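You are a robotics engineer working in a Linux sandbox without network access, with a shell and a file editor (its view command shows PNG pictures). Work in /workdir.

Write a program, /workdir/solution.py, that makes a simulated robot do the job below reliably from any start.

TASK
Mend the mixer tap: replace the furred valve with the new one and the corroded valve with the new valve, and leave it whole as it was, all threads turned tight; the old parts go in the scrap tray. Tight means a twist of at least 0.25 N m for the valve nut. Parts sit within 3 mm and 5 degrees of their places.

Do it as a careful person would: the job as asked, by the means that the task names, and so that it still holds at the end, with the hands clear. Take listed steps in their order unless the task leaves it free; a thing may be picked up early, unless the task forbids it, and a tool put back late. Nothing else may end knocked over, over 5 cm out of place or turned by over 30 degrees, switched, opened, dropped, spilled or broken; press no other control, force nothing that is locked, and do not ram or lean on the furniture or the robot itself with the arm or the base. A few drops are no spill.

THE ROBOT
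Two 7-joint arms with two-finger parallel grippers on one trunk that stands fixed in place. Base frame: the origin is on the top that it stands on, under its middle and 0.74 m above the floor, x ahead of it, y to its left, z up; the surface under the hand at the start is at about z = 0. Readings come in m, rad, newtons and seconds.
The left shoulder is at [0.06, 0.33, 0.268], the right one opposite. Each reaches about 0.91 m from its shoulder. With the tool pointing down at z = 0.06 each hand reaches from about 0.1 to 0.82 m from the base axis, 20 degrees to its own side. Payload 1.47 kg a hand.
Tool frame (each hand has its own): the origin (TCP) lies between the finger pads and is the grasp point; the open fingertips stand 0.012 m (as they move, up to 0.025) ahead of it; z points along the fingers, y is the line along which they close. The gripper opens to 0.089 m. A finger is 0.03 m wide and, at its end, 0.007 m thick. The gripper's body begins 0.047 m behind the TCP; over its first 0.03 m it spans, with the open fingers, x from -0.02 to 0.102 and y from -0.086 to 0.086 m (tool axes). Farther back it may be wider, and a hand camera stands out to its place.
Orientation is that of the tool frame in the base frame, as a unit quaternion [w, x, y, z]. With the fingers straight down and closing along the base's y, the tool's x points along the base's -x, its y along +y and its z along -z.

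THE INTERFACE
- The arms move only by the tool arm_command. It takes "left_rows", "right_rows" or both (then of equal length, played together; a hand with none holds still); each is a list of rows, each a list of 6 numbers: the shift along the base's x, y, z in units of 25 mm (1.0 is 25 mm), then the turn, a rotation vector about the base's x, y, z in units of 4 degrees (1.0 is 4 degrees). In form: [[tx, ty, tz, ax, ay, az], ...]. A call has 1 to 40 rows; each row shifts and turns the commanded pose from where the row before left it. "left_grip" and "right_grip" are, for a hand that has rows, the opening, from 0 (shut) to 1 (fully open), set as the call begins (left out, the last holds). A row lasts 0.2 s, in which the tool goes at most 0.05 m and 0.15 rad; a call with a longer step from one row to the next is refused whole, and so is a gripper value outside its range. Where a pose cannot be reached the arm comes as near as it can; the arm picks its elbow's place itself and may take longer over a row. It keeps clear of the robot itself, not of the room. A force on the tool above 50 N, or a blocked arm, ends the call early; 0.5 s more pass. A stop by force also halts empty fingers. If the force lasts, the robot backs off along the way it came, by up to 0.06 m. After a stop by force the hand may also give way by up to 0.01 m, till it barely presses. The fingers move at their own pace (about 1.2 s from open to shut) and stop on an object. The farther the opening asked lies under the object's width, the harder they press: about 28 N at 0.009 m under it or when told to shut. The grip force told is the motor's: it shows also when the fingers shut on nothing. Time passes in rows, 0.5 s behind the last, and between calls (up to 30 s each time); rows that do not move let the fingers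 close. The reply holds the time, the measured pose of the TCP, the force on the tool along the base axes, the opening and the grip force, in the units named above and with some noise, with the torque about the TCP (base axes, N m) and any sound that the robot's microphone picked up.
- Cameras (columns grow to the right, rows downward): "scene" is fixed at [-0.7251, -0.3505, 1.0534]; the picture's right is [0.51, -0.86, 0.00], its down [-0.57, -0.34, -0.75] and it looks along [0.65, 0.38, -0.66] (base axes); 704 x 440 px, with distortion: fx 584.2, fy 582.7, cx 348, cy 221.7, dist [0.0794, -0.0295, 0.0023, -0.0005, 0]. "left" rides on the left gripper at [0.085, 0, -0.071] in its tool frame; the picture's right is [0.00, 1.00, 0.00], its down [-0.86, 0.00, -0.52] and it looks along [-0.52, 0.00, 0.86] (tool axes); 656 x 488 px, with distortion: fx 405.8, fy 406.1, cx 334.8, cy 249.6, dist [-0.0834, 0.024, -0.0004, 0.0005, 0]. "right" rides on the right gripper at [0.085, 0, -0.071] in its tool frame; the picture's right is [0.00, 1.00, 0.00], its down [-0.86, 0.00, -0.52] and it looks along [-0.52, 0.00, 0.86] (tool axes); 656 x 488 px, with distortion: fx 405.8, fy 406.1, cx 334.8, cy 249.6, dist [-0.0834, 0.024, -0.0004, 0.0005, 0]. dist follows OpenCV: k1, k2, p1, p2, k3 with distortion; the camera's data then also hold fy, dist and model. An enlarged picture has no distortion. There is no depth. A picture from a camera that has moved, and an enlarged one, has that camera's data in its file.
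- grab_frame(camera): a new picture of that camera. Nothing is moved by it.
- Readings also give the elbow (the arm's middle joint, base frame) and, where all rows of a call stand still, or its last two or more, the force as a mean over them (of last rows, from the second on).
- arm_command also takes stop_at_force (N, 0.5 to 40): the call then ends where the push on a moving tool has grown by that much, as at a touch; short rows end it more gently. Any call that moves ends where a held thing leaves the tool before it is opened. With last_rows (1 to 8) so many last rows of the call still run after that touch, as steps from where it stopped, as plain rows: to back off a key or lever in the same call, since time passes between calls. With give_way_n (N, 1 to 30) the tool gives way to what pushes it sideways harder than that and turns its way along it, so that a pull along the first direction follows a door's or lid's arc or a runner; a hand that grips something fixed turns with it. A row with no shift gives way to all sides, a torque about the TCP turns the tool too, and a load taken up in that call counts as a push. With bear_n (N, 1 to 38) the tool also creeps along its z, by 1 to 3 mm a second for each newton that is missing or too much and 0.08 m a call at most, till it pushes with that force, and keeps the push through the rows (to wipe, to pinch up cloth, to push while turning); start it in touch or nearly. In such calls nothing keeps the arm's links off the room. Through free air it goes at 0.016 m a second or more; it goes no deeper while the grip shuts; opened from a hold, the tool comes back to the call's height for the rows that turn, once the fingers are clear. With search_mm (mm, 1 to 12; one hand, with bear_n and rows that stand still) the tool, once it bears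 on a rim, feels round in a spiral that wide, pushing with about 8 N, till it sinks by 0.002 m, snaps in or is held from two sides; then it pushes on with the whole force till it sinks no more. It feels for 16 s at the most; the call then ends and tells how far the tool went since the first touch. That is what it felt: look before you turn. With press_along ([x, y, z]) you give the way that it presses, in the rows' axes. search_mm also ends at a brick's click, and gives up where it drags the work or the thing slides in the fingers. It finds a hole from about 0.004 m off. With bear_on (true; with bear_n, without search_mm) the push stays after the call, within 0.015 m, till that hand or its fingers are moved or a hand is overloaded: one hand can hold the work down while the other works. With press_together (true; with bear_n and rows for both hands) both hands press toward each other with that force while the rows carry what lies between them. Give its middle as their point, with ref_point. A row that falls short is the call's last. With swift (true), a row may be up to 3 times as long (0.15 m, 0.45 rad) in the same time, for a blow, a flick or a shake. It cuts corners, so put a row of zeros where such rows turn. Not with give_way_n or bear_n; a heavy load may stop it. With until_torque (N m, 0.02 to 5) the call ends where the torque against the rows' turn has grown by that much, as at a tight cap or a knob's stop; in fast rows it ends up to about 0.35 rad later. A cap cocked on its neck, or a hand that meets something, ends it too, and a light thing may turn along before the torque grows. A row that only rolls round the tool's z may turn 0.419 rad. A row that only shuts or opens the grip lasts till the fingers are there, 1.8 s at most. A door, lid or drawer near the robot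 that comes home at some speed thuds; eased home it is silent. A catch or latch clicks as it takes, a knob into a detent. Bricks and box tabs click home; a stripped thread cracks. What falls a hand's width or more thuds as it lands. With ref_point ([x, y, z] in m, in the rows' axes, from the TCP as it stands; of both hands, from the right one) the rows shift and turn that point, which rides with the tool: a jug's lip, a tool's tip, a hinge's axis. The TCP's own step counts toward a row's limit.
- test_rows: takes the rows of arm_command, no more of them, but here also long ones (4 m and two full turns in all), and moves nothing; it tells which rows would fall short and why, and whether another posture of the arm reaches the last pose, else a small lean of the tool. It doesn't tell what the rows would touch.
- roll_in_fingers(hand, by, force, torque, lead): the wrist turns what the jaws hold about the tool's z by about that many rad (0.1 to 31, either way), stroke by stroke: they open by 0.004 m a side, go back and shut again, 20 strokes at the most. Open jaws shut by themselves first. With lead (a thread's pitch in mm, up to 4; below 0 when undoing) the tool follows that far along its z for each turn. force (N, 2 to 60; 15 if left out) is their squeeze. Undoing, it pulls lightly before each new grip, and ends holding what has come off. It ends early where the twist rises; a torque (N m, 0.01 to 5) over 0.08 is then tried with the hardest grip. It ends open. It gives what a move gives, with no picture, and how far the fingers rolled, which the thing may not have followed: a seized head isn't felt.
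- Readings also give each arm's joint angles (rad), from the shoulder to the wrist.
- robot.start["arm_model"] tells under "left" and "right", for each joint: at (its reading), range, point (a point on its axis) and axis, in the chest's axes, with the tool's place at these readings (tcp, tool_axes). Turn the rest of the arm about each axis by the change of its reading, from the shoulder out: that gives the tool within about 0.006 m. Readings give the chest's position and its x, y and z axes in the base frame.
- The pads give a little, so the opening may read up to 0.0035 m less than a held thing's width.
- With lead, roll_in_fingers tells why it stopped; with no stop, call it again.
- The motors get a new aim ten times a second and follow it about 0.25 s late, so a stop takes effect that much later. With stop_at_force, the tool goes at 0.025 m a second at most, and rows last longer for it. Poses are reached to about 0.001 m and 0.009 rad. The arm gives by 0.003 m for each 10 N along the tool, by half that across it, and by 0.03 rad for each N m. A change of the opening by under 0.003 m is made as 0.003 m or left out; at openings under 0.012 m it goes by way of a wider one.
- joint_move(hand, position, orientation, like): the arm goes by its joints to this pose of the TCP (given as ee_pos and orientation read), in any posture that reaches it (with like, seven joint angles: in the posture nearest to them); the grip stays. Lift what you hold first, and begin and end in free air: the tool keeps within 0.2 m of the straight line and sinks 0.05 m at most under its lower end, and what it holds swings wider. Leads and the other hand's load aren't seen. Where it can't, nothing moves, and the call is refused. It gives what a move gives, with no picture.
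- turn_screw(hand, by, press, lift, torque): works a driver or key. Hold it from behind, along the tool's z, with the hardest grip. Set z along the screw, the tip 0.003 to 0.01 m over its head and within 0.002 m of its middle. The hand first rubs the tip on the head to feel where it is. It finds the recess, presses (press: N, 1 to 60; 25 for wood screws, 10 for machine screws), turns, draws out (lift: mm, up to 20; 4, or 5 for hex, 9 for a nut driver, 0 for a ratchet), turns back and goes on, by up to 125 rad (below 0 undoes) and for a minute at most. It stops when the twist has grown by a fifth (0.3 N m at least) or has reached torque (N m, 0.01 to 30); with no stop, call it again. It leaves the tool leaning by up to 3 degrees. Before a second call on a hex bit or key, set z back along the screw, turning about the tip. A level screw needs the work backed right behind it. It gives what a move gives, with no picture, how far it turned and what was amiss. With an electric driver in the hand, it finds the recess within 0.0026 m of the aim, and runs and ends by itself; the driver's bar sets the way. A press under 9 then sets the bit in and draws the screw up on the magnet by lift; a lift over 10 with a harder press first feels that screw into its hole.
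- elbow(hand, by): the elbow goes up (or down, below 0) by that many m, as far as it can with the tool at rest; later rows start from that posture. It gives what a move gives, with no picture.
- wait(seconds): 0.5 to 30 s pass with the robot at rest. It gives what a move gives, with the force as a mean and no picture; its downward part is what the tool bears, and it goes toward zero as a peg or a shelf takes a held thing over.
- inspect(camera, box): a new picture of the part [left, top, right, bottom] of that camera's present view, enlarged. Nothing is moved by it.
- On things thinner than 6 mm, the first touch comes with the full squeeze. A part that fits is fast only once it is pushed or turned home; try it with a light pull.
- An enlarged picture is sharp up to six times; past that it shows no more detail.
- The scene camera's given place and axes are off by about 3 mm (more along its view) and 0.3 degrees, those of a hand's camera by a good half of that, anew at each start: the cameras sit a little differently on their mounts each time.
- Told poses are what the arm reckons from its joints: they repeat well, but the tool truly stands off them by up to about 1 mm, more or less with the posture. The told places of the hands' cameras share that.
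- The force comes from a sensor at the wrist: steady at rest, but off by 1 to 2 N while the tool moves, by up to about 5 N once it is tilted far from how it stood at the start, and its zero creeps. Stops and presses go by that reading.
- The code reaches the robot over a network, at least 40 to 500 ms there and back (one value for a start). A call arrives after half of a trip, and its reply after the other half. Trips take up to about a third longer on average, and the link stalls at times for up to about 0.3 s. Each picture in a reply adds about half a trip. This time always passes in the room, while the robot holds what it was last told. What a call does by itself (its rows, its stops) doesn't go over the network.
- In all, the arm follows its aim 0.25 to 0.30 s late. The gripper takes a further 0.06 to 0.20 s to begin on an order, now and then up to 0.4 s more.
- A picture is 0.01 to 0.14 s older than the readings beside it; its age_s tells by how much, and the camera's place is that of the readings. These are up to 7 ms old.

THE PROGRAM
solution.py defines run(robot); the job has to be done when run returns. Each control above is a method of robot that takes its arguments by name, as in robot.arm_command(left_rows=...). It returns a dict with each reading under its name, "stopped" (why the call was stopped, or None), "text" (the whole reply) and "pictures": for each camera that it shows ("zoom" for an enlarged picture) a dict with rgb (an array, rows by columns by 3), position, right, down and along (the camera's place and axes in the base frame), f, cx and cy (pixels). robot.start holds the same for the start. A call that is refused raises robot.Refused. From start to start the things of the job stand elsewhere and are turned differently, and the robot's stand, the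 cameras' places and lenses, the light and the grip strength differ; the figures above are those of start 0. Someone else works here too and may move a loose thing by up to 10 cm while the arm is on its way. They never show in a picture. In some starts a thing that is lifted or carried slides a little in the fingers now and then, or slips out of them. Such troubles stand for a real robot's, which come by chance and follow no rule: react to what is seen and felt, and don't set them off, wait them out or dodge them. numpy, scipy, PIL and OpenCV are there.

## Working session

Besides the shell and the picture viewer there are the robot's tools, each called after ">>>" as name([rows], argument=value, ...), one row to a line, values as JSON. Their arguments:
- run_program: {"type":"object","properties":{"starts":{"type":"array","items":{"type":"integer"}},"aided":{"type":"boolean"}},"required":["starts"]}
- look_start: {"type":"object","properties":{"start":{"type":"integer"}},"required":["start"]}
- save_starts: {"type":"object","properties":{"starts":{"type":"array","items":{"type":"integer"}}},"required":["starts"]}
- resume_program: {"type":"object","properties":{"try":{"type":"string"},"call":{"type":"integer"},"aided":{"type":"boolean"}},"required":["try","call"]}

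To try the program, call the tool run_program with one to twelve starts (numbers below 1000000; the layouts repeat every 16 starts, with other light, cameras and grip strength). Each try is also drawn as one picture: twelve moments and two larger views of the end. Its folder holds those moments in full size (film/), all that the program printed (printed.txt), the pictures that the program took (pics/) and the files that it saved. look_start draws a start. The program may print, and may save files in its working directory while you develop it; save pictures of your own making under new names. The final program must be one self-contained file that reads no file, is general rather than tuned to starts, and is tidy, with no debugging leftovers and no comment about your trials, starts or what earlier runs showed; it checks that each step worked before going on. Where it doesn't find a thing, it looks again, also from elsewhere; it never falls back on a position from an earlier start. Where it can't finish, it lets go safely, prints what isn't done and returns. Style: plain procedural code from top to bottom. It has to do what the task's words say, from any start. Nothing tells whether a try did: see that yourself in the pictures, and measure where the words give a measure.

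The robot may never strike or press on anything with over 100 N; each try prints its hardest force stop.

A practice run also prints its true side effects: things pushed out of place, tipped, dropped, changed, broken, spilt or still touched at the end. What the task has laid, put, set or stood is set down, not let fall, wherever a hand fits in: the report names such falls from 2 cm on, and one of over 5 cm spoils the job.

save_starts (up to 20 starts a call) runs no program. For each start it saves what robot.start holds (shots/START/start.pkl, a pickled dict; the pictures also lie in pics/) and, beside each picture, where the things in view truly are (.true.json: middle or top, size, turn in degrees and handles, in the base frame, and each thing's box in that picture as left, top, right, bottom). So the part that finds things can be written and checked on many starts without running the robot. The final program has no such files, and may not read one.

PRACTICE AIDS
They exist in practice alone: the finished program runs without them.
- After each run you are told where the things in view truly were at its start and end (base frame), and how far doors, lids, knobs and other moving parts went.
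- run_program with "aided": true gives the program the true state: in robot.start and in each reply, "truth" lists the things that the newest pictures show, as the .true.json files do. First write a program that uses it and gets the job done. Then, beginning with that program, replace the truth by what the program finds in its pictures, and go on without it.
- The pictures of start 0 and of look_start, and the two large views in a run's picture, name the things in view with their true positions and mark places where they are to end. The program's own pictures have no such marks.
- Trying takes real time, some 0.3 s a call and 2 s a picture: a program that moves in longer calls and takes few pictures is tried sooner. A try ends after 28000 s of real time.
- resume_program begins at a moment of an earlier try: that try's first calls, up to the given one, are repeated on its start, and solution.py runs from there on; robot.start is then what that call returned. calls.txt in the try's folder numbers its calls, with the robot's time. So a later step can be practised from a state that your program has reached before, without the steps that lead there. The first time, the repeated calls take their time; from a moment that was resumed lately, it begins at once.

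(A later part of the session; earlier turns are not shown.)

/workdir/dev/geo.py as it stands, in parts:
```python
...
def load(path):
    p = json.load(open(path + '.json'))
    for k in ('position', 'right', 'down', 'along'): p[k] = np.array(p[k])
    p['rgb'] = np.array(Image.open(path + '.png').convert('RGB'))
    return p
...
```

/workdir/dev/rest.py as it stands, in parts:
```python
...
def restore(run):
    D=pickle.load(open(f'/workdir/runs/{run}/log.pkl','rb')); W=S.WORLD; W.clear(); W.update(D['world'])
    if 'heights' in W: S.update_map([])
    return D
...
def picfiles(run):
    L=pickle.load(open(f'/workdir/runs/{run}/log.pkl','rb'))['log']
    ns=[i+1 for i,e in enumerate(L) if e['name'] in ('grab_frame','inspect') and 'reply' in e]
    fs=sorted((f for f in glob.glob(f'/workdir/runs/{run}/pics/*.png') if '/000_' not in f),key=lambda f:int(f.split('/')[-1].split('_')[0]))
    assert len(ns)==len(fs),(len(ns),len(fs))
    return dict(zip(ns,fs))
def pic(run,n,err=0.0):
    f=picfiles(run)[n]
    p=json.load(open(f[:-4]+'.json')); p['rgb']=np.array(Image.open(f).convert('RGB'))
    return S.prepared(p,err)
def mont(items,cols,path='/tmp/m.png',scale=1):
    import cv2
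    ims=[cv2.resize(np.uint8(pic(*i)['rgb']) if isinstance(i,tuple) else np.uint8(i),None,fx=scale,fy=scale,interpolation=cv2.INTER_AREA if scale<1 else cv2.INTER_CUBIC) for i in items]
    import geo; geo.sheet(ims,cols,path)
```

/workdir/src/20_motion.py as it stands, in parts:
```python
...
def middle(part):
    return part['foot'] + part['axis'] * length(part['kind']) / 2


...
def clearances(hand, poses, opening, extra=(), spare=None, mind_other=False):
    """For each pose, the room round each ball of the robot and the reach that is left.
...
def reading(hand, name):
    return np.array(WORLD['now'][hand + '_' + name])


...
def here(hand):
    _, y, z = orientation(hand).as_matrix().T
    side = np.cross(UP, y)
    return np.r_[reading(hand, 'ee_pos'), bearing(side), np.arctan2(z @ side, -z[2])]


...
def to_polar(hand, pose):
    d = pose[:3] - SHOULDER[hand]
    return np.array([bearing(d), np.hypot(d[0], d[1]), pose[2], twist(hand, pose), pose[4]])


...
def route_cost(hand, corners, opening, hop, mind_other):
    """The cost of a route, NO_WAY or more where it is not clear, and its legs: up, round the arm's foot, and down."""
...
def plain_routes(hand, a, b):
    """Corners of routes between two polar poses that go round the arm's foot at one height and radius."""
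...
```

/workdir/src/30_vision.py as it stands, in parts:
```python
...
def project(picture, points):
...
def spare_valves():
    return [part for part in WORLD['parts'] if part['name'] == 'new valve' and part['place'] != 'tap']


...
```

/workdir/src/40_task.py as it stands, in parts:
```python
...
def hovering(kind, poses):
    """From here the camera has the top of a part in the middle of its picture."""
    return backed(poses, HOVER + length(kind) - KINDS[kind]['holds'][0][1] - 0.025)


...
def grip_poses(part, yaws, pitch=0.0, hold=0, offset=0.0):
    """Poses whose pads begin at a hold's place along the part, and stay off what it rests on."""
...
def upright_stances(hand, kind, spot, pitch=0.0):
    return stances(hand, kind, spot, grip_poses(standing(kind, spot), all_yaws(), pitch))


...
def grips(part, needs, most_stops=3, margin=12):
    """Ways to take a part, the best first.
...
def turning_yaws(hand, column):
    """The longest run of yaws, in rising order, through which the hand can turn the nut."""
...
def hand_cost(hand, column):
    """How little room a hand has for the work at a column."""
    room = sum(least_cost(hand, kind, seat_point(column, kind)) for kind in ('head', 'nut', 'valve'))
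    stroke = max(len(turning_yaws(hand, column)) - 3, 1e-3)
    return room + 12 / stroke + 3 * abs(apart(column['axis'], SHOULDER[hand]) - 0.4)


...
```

```bash
cd /workdir && grep -B12 "not finished" runs/025_start32/printed.txt | cut -c1-260; echo; grep " test \|REFUSED" runs/025_start33/printed.txt | cut -c1-330 | head -12;  grep -B14 "not finished" runs/025_start33/printed.txt | cut -c1-200; grep " test " runs/025_start41/printed.txt runs/025_start32/printed.txt | cut -c1-300
```

```text
  459 r 832 JM [0.2374 -0.4653 0.3522 -127 -0] j3 0.01 F[-0.5 0.4 0.6] Tz -0.01 op 0.0581 g 0 make_room<travel<scrap 
  460 r 834 JM [0.0569 -0.5537 0.3523 -155 0] j3 -0.02 F[-0.2 0.3 0.3] Tz 0.00 op 0.0581 g 0 make_room<travel<scrap 
  461 r 836 JM [-0.1395 -0.4313 0.3520 172 -0] j3 -0.04 F[-0.3 0.1 -0.1] Tz -0.02 op 0.0581 g 0 make_room<travel<scrap 
  463 r 840 13 [-0.3465 -0.5658 0.3809 179 -0] j3 -0.02 F[-0.9 0.1 0.1] Tz 0.00 op 0.0581 g 0 make_room<travel<scrap 
  465 l 843 11 [0.0897 -0.1562 0.2166 -15 0] j3 0.27 F[0.7 -0.4 -0.7] Tz -0.02 op 0.0159 g 28 travel<scrap 
  466 pic left snap<scrap
  468 l 846 7 [0.0894 -0.1566 0.1024 -30 -0] j3 0.28 F[0.3 0.0 -0.3] Tz -0.02 op 0.0159 g 28 travel<carry_over<scrap 
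  470 pic left _inhand<scrap
   INHAND arrived cold valve true mid [-1.4  0.2 20.4] thought [-1.1 -0.  20.2] tilt 2 corroded valve
  471 l 851 20 [0.0895 -0.1571 0.0577 -30 -0] j3 0.27 F[0.4 0.0 0.2] Tz -0.02 op 0.0159 g 28 feel_down<set_down<scrap stopped in row 18 (left hand): touch
  472 l 852 1 [0.0895 -0.1571 0.0576 -30 -0] j3 0.27 F[0.4 -0.1 -0.2] Tz -0.02 op 0.0389 g 0 set_jaws<let_go<set_down<scrap 
  473 l 853 3 [0.0901 -0.1564 0.1445 -30 -0] j3 0.30 F[0.7 -0.1 -0.2] Tz -0.03 op 0.0389 g 0 straight<let_go<set_down<scrap 
not finished: the new valve cannot be reached

  356 test left hand would fall short: row 18 (row 18: the arm would meet the other arm; short by 0.012 m and 0.122 rad; no clear posture reaches the last pose from here; it does with the tool turned by [-0.262, -0.07, 0.0] rad about the bas
  360 test left hand would fall short: row 12 (row 12: the arm would meet the other arm; short by 0.012 m and 0.122 rad; no clear posture reaches the last pose from here; it does with the tool turned by [-0.262, -0.07, 0.0] rad about the bas
  361 test left hand would fall short: row 12, 13 (row 12: the arm would meet the other arm; short by 0.006 m and 0.087 rad; no clear posture reaches the last pose from here; it does with the tool turned by [-0.262, -0.07, 0.0] rad about the
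  362 test left hand would fall short: row 5 (row 5: the arm would meet the other arm; short by 0.008 m and 0.017 rad; no clear posture reaches the last pose from here; it does with the tool turned by [-0.262, -0.07, 0.0] rad about the base 
  363 test left hand would fall short: row 5 (row 5: the arm would meet the other arm; short by 0.008 m and 0.017 rad; no clear posture reaches the last pose from here; it does with the tool turned by [-0.262, -0.07, 0.0] rad about the base 
  364 test left hand would fall short: row 5 (row 5: the arm would meet the other arm; short by 0.008 m and 0.017 rad; no clear posture reaches the last pose from here; it does with the tool turned by [-0.262, -0.07, 0.0] rad about the base 
  368 joint_move REFUSED it found no way there; nothing moved
  371 joint_move REFUSED it found no way there; nothing moved
  374 joint_move REFUSED it found no way there; nothing moved
  377 joint_move REFUSED it found no way there; nothing moved
  380 joint_move REFUSED it found no way there; nothing moved
  383 joint_move REFUSED it found no way there; nothing moved
  386 joint_move REFUSED it found no way there; nothing moved
  388 r 744 2 [0.0755 -0.7334 0.3807 157 0] j3 0.07 F[-0.3 0.0 0.7] Tz 0.00 op 0.0387 g 0 make_room<travel<measure_column 
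  389 joint_move REFUSED it found no way there; nothing moved
  391 r 746 2 [0.0752 -0.7333 0.3503 157 -0] j3 0.06 F[-0.2 -0.1 0.7] Tz 0.00 op 0.0387 g 0 make_room<travel<measure_column 
  392 joint_move REFUSED it found no way there; nothing moved
  394 r 749 3 [0.0753 -0.7328 0.3799 157 0] j3 0.06 F[0.1 0.3 0.1] Tz -0.01 op 0.0387 g 0 make_room<travel<measure_column 
  395 joint_move REFUSED it found no way there; nothing moved
  396 test left hand would fall short: row 3, 4, 5, 6, 7, 8, 9, 10, 11, 12, 13, 14, 15, 16, 17 (row 3: the arm would meet the other arm; short by 0.004 m and 0.07 rad; no clear posture reaches the las
  398 r 753 3 [0.0750 -0.7329 0.3796 157 -0] j3 0.05 F[-0.3 0.0 0.4] Tz 0.00 op 0.0387 g 0 make_room<travel<measure_column 
  399 r 754 JM [-0.1214 -0.6903 0.3795 129 -0] j3 -0.06 F[-0.1 0.1 0.3] Tz 0.01 op 0.0387 g 0 make_room<travel<measure_column 
  400 r 757 JM [-0.2887 -0.5325 0.3799 95 0] j3 -0.06 F[0.1 0.4 0.6] Tz 0.00 op 0.0387 g 0 make_room<travel<measure_column 
  402 r 760 4 [-0.3468 -0.5641 0.3810 95 -0] j3 -0.10 F[-0.1 0.1 0.4] Tz -0.01 op 0.0387 g 0 make_room<travel<measure_column 
  403 test left hand would fall short: row 26 (row 26: the arm would meet the other arm; short by 0.017 m and 0.017 rad; no clear posture reaches the last pose from here; it does with the tool turned 
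  404 test left hand would fall short: row 20, 21 (row 20: the arm would meet the other arm; short by 0.008 m and 0.017 rad; no clear posture reaches the last pose from here; it does with the tool tur
not finished: neither hand can work at the cold column
runs/025_start41/printed.txt:  486 test right hand would fall short: row 3 (row 3: the arm would meet the other arm; short by 0.007 m and 0.0 rad; another posture of the arm reaches the last pose)
runs/025_start32/printed.txt:  126 test right hand would fall short: row 4 (row 4: the arm would meet the other arm; short by 0.009 m and 0.0 rad; another posture of the arm reaches the last pose)
```

```bash
cd /workdir && awk '$1>=350 && $1<=372' runs/025_start33/printed.txt | cut -c1-150; cd dev; cat > c2.py <<'E'
from rest import *
D=restore('025_start32'); W=S.WORLD
W['dice']=np.random.default_rng(0)
for p in S.spare_valves():
    print(p['foot'],[ (g['hand'],round(g['cost'],1),g['stops'],np.round(g['style'],2),round(np.degrees(g['yaw']))) for g in S.grips(p,{('left',0.0):0})][:6])
for h in S.HANDS: print(h,S.here(h))
D=restore('025_start33'); W=S.WORLD; c=W['columns'][1]
for h in S.HANDS: print(h,S.hand_cost(h,c),np.degrees(S.turning_yaws(h,c)).round(),[(round(a,1),round(np.degrees(p[3]))) for a,p in S.upright_stances(h,'head',c['head']['foot'])])
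E
python3 c2.py
```

```text
  350 l 704 3 [0.2047 -0.1102 0.1631 -49 -0] j3 0.24 F[1.7 1.5 0.5] Tz -0.03 op 0.0442 g 28 holds_fast<fit 
  351 l 706 3 [0.2047 -0.1102 0.1631 -49 -0] j3 0.24 F[2.3 0.6 -1.7] Tz -0.03 op 0.0442 g 27 holds_fast<fit 
  352 l 707 1 [0.2037 -0.1107 0.1643 -49 -0] j3 0.24 F[-0.3 -0.1 0.1] Tz 0.01 op 0.0573 g 0 set_jaws<holds_fast<fit 
  353 l 708 3 [0.2036 -0.1100 0.2406 -49 -0] j3 0.25 F[-0.1 0.5 -0.1] Tz 0.00 op 0.0573 g 0 straight<holds_fast<fit 
  355 r 712 10 [-0.3477 -0.5647 0.3800 95 0] j3 -0.37 F[-0.1 0.2 0.1] Tz -0.01 op 0.0387 g 0 make_room<travel<measure_column 
  356 test left hand would fall short: row 18 (row 18: the arm would meet the other arm; short by 0.012 m and 0.122 rad; no clear posture reaches the 
  358 l 716 6 [0.1915 -0.1977 0.2410 -22 0] j3 0.28 F[-0.2 0.3 -0.1] Tz 0.00 op 0.0573 g 0 travel<measure_column 
  359 l 717 JM [0.1814 -0.1993 0.2411 -14 -0] j3 0.04 F[-0.1 0.2 -0.3] Tz 0.00 op 0.0573 g 0 travel<measure_column 
  360 test left hand would fall short: row 12 (row 12: the arm would meet the other arm; short by 0.012 m and 0.122 rad; no clear posture reaches the 
  361 test left hand would fall short: row 12, 13 (row 12: the arm would meet the other arm; short by 0.006 m and 0.087 rad; no clear posture reaches 
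  362 test left hand would fall short: row 5 (row 5: the arm would meet the other arm; short by 0.008 m and 0.017 rad; no clear posture reaches the la
  363 test left hand would fall short: row 5 (row 5: the arm would meet the other arm; short by 0.008 m and 0.017 rad; no clear posture reaches the la
  364 test left hand would fall short: row 5 (row 5: the arm would meet the other arm; short by 0.008 m and 0.017 rad; no clear posture reaches the la
  366 r 724 2 [-0.3294 -0.5555 0.3800 95 0] j3 -0.36 F[-0.2 0.4 0.8] Tz 0.00 op 0.0387 g 0 make_room<travel<measure_column 
  367 r 726 JM [-0.0270 -0.7720 0.3801 144 0] j3 -0.02 F[-0.4 -0.2 0.3] Tz 0.01 op 0.0387 g 0 make_room<travel<measure_column 
  368 joint_move REFUSED it found no way there; nothing moved
  370 r 729 4 [0.0172 -0.7317 0.3494 149 -1] j3 0.01 F[0.0 -0.2 0.6] Tz 0.00 op 0.0387 g 0 make_room<travel<measure_column 
  371 joint_move REFUSED it found no way there; nothing moved
[0.264 0.539 0.   ] [('left', np.float64(1.1), 0, array([0., 0., 0.]), -90), ('left', np.float64(2.4), 0, array([0., 0., 0.]), -45), ('left', np.float64(8.0), 1, array([-0.26,  0.  ,  0.  ]), -60), ('left', np.float64(8.3), 1, array([-0.26,  0.  ,  0.  ]), 255), ('left', np.float64(8.6), 1, array([-0.49,  0.  ,  0.  ]), -45), ('left', np.float64(9.0), 1, array([-0.61,  0.  ,  0.  ]), -45)]
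left [ 0.301  0.09   0.38   0.2   -0.001]
right [-0.346 -0.566  0.381  3.122 -0.   ]
left 4.60226235126912 [-118. -108.  -98.  -87.  -77.  -67.  -57.  -47.  -36.  -26.  -16.   -6.    4.   15.   25.   35.   45.   55.   66.] [(np.float64(0.3), 15), (np.float64(0.3), 0), (np.float64(0.3), 30), (np.float64(0.3), -15), (np.float64(0.4), 45), (np.float64(0.5), -30), (np.float64(0.5), 60), (np.float64(0.7), -45), (np.float64(0.8), 75), (np.float64(0.9), 255), (np.float64(1.0), -90), (np.float64(1.0), -60), (np.float64(1.1), 135), (np.float64(1.2), -75), (np.float64(2.1), 150), (np.float64(2.2), 240)]
right inf [] [(np.float64(0.9), 15), (np.float64(0.9), 30), (np.float64(0.9), 45), (np.float64(0.9), 0), (np.float64(0.9), -30), (np.float64(1.0), 60), (np.float64(1.0), -15), (np.float64(1.1), -45), (np.float64(1.1), 255), (np.float64(1.1), 75), (np.float64(1.2), 135), (np.float64(1.4), -90), (np.float64(1.4), -60), (np.float64(1.5), 90), (np.float64(1.6), 120), (np.float64(1.6), -75), (np.float64(1.7), 105), (np.float64(2.2), 150), (np.float64(2.3), 240)]
```

```bash
cd /workdir/dev && cat > c3.py <<'E'
from rest import *
import cv2
ims=[]
for run in ('025_start33','025_start41','025_start42','025_start39'):
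    D=pickle.load(open(f'../runs/{run}/log.pkl','rb'))
    for k in D['seeks']:
        ns=[n for n in picfiles(run) if k['first']<=n<=k['last']]
        if not ns: continue
        for n in ns[-2:]:
            p=pic(run,n); x,y=S.project(p,S.middle(k['part'])).astype(int); x=np.clip(x,90,566); y=np.clip(y,90,398)
            ims.append(p['rgb'][y-90:y+90,x-90:x+90])
mont(ims[:24],8)
E
python3 c3.py; grep "free\|SEEK" ../runs/025_start41/printed.txt ../runs/025_start39/printed.txt ../runs/025_start42/printed.txt ../runs/025_start33/printed.txt -h | awk '/free/{if($2>m)m=$2; next}{print m, $0; m=0}' | cut -c1-130; grep -B3 "not seen in the tray" ../runs/025_start42/printed.txt | cut -c1-200
```

```text
0.95    SEEK hot shroud lost at [0.401 0.154 0.   ] -> bench [0.4785 0.1679 0.0161] tilt 0 truth ('tap shroud', [0.479, 0.167, 0.0
0.76    SEEK new valve lost at [0.38  0.241 0.   ] -> bench [0.2497 0.3021 0.0033] tilt 153 truth ('new valve', [0.378, 0.234, 0.0
0.83    SEEK new valve lost at [0.261 0.3   0.033] -> bench [0.2547 0.3591 0.0055] tilt 180 truth ('new valve', [0.378, 0.234, 0.0
0.53    SEEK new valve lost at [0.255 0.359 0.038] -> bench [0.2578 0.3593 0.0245] tilt 162 truth ('new valve', [0.378, 0.234, 0.0
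0.90    SEEK new valve lost at [0.267 0.364 0.056] -> bench [0.2547 0.3584 0.006 ] tilt 180 truth ('new valve', [0.378, 0.234, 0.0
0.72    SEEK new valve lost at [0.255 0.358 0.039] -> bench [0.3787 0.2349 0.032 ] tilt 0 truth ('new valve', [0.378, 0.234, 0.033
1.32    SEEK cold nut lost at [0.401 0.141 0.   ] -> bench [0.3932 0.1436 0.0079] tilt 0 truth ('valve nut', [0.393, 0.143, 0.008]
0    SEEK hot nut lost at [ 0.249 -0.006  0.   ] -> loose [ 0.2043 -0.0109  0.116 ] tilt 0 truth ('valve nut', [0.713, -0.243, 0.0
0.64    SEEK hot nut lost at [ 0.204 -0.011  0.108] -> bench [0.2363 0.1442 0.0229] tilt 86 truth None
0.71    SEEK hot nut lost at [0.229 0.144 0.022] -> bench [0.2218 0.1883 0.0015] tilt 90 truth None
0.74    SEEK hot nut lost at [0.23  0.188 0.002] -> bench [0.237  0.2145 0.0005] tilt 90 truth None
0.70    SEEK hot nut lost at [0.229 0.215 0.001] -> bench [0.2367 0.2138 0.0004] tilt 89 truth None
0.53    SEEK hot nut lost at [0.244 0.214 0.   ] -> bench [0.2564 0.0685 0.0482] tilt 90 truth None
0.69    SEEK hot nut lost at [0.249 0.068 0.048] -> bench [ 0.2372 -0.0284  0.0391] tilt 111 truth None
0.72    SEEK hot valve lost at [ 0.155 -0.054  0.004] -> tray [ 0.155  -0.0543  0.004 ] tilt 180 truth ('furred valve', [0.155, -0
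0    SEEK hot valve lost at [ 0.204 -0.111  0.   ] -> loose [ 0.2041 -0.1104  0.121 ] tilt 0 truth ('new valve', [0.27, -0.134, 0.
1.15    SEEK hot nut lost at [ 0.348 -0.126  0.   ] -> bench [ 0.2766 -0.0536  0.0093] tilt 0 truth ('valve nut', [0.278, -0.054, 
  564 l 973 10 [0.1548 -0.0173 0.2753 -90 31] j3 0.09 F[0.5 1.1 -0.2] Tz -0.04 op 0.0887 g 0 travel<view<see_tray<check_tray head pan, tilt: [0.513, 1.11]
  565 pic left snap<view<see_tray<check_tray
   FIT hot valve [ 0.1563 -0.0553  0.037 ] score 0.40 truth ('furred valve', [0.155, -0.055, 0.037], 0)
the hot valve is not seen in the tray
```

View /tmp/m.png

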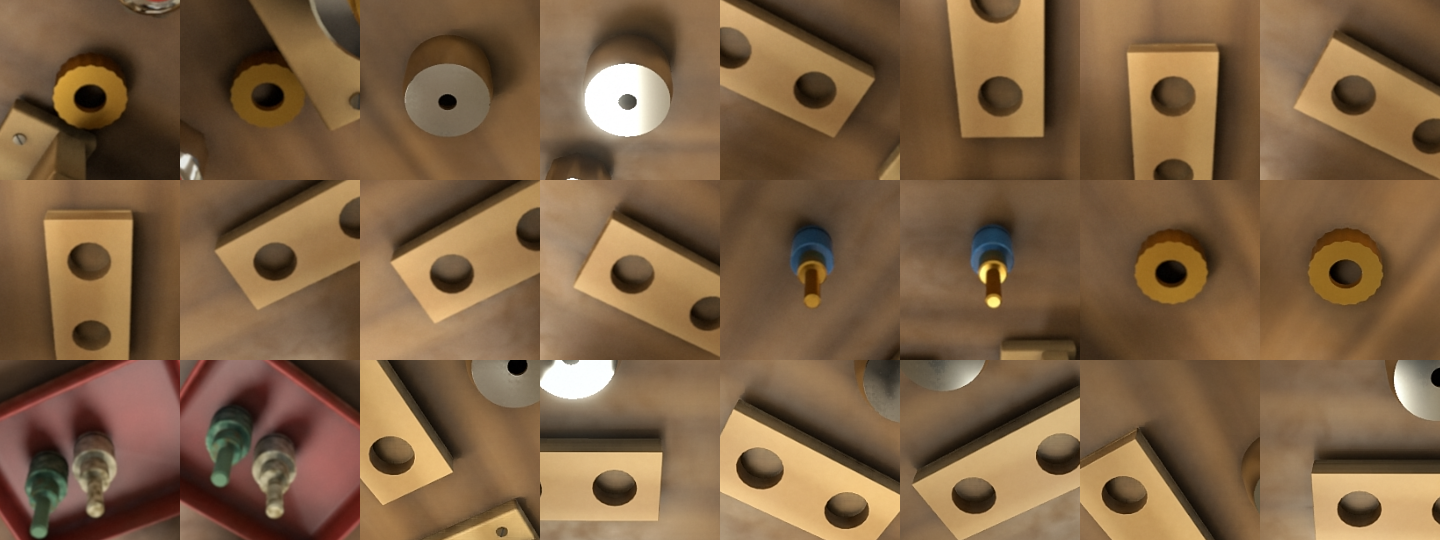

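```bash
cd /workdir/dev && cat >> rest.py <<'E'
def at_call(D,n):
    W=S.WORLD
    for e in D['log'][:n]:
        if 'reply' in e: W['now'].update({k:v for k,v in e['reply'].items() if k.startswith(S.HANDS)})
        if e.get('parts'): W['parts']=e['parts']
        if 'held' in e: W['held']=e['held']
E
cat > c4.py <<'E'
from rest import *
D=restore('025_start32'); W=S.WORLD; parts=W['parts']; at_call(D,473); W['parts']=parts
W['dice']=np.random.default_rng(0)
p=S.spare_valves()[0]; g=S.grips(p,{('left',0.0):0})[0]
goal=S.hovering('valve',S.grip_poses(p,[g['yaw']])[0])
a,b=S.to_polar('left',S.here('left')),S.to_polar('left',goal); print(a,b,S.reading('left','joint angles'))
res=sorted(((S.route_cost('left',c,0.039,False,False)[0],i,c) for i,c in enumerate(S.plain_routes('left',a,b))),key=lambda x:x[0])
for cost,i,c in res[:3]:
    legs=S.route_cost('left',c,0.039,False,False)[1]; G=S.clearances('left',np.vstack(legs),0.039)
    print(round(cost),c[2],[len(l) for l in legs]); print(G.min(1),G.argmin(1))
E
python3 c4.py
```

```text
[-1.509  0.487  0.144  0.983 -0.001] [ 0.796  0.292  0.141 -2.365  0.   ] [ 1.213  0.164  0.305  2.101 -0.061  0.883  1.028]
41 [-1.509  0.292  0.28   0.983  0.   ] [11, 21, 5]
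[0.043 0.042 0.043 0.042 0.042 0.058 0.074 0.09  0.081 0.072 0.068 0.068 0.086 0.086 0.086 0.078 0.072 0.07  0.068 0.069 0.072 0.077 0.086 0.086 0.086 0.086 0.086 0.086 0.086 0.086 0.08  0.056 0.056
 0.053 0.045 0.034 0.024] [ 6  6  6  6  6  6  6  6  0  0  5  5 26 26 26  9  9  9 15 15 15 15 26 26 26 26 26 26 26 26  8  8  8 13 14 17 17]
42 [-1.509  0.3    0.28   0.983  0.   ] [11, 21, 6]
[0.043 0.042 0.043 0.042 0.042 0.057 0.073 0.088 0.083 0.073 0.068 0.068 0.087 0.087 0.087 0.079 0.071 0.068 0.067 0.067 0.069 0.074 0.085 0.087 0.087 0.087 0.087 0.087 0.087 0.087 0.075 0.051 0.051
 0.056 0.053 0.045 0.034 0.024] [ 6  6  6  6  6  6  6  6  0  0  5  5 26 26 26  9  9  9 15 15 15 15  7 26 26 26 26 26 26 26  8  8  8  8 13 14 17 17]
45 [-1.509  0.292  0.35   0.983  0.   ] [13, 21, 7]
[0.043 0.042 0.043 0.042 0.042 0.042 0.042 0.059 0.075 0.091 0.096 0.088 0.085 0.085 0.087 0.087 0.087 0.087 0.087 0.087 0.087 0.087 0.087 0.087 0.087 0.087 0.087 0.087 0.087 0.087 0.087 0.087 0.087
 0.081 0.081 0.061 0.056 0.053 0.045 0.034 0.024] [ 6  6  6  6  6  6  5  5  5  5 26  0  5  5 26 26 26 26 26 26 26 26 26 26 26 26 26 26 26 26 26 26 26  8  8  8  8 13 14 17 17]
```

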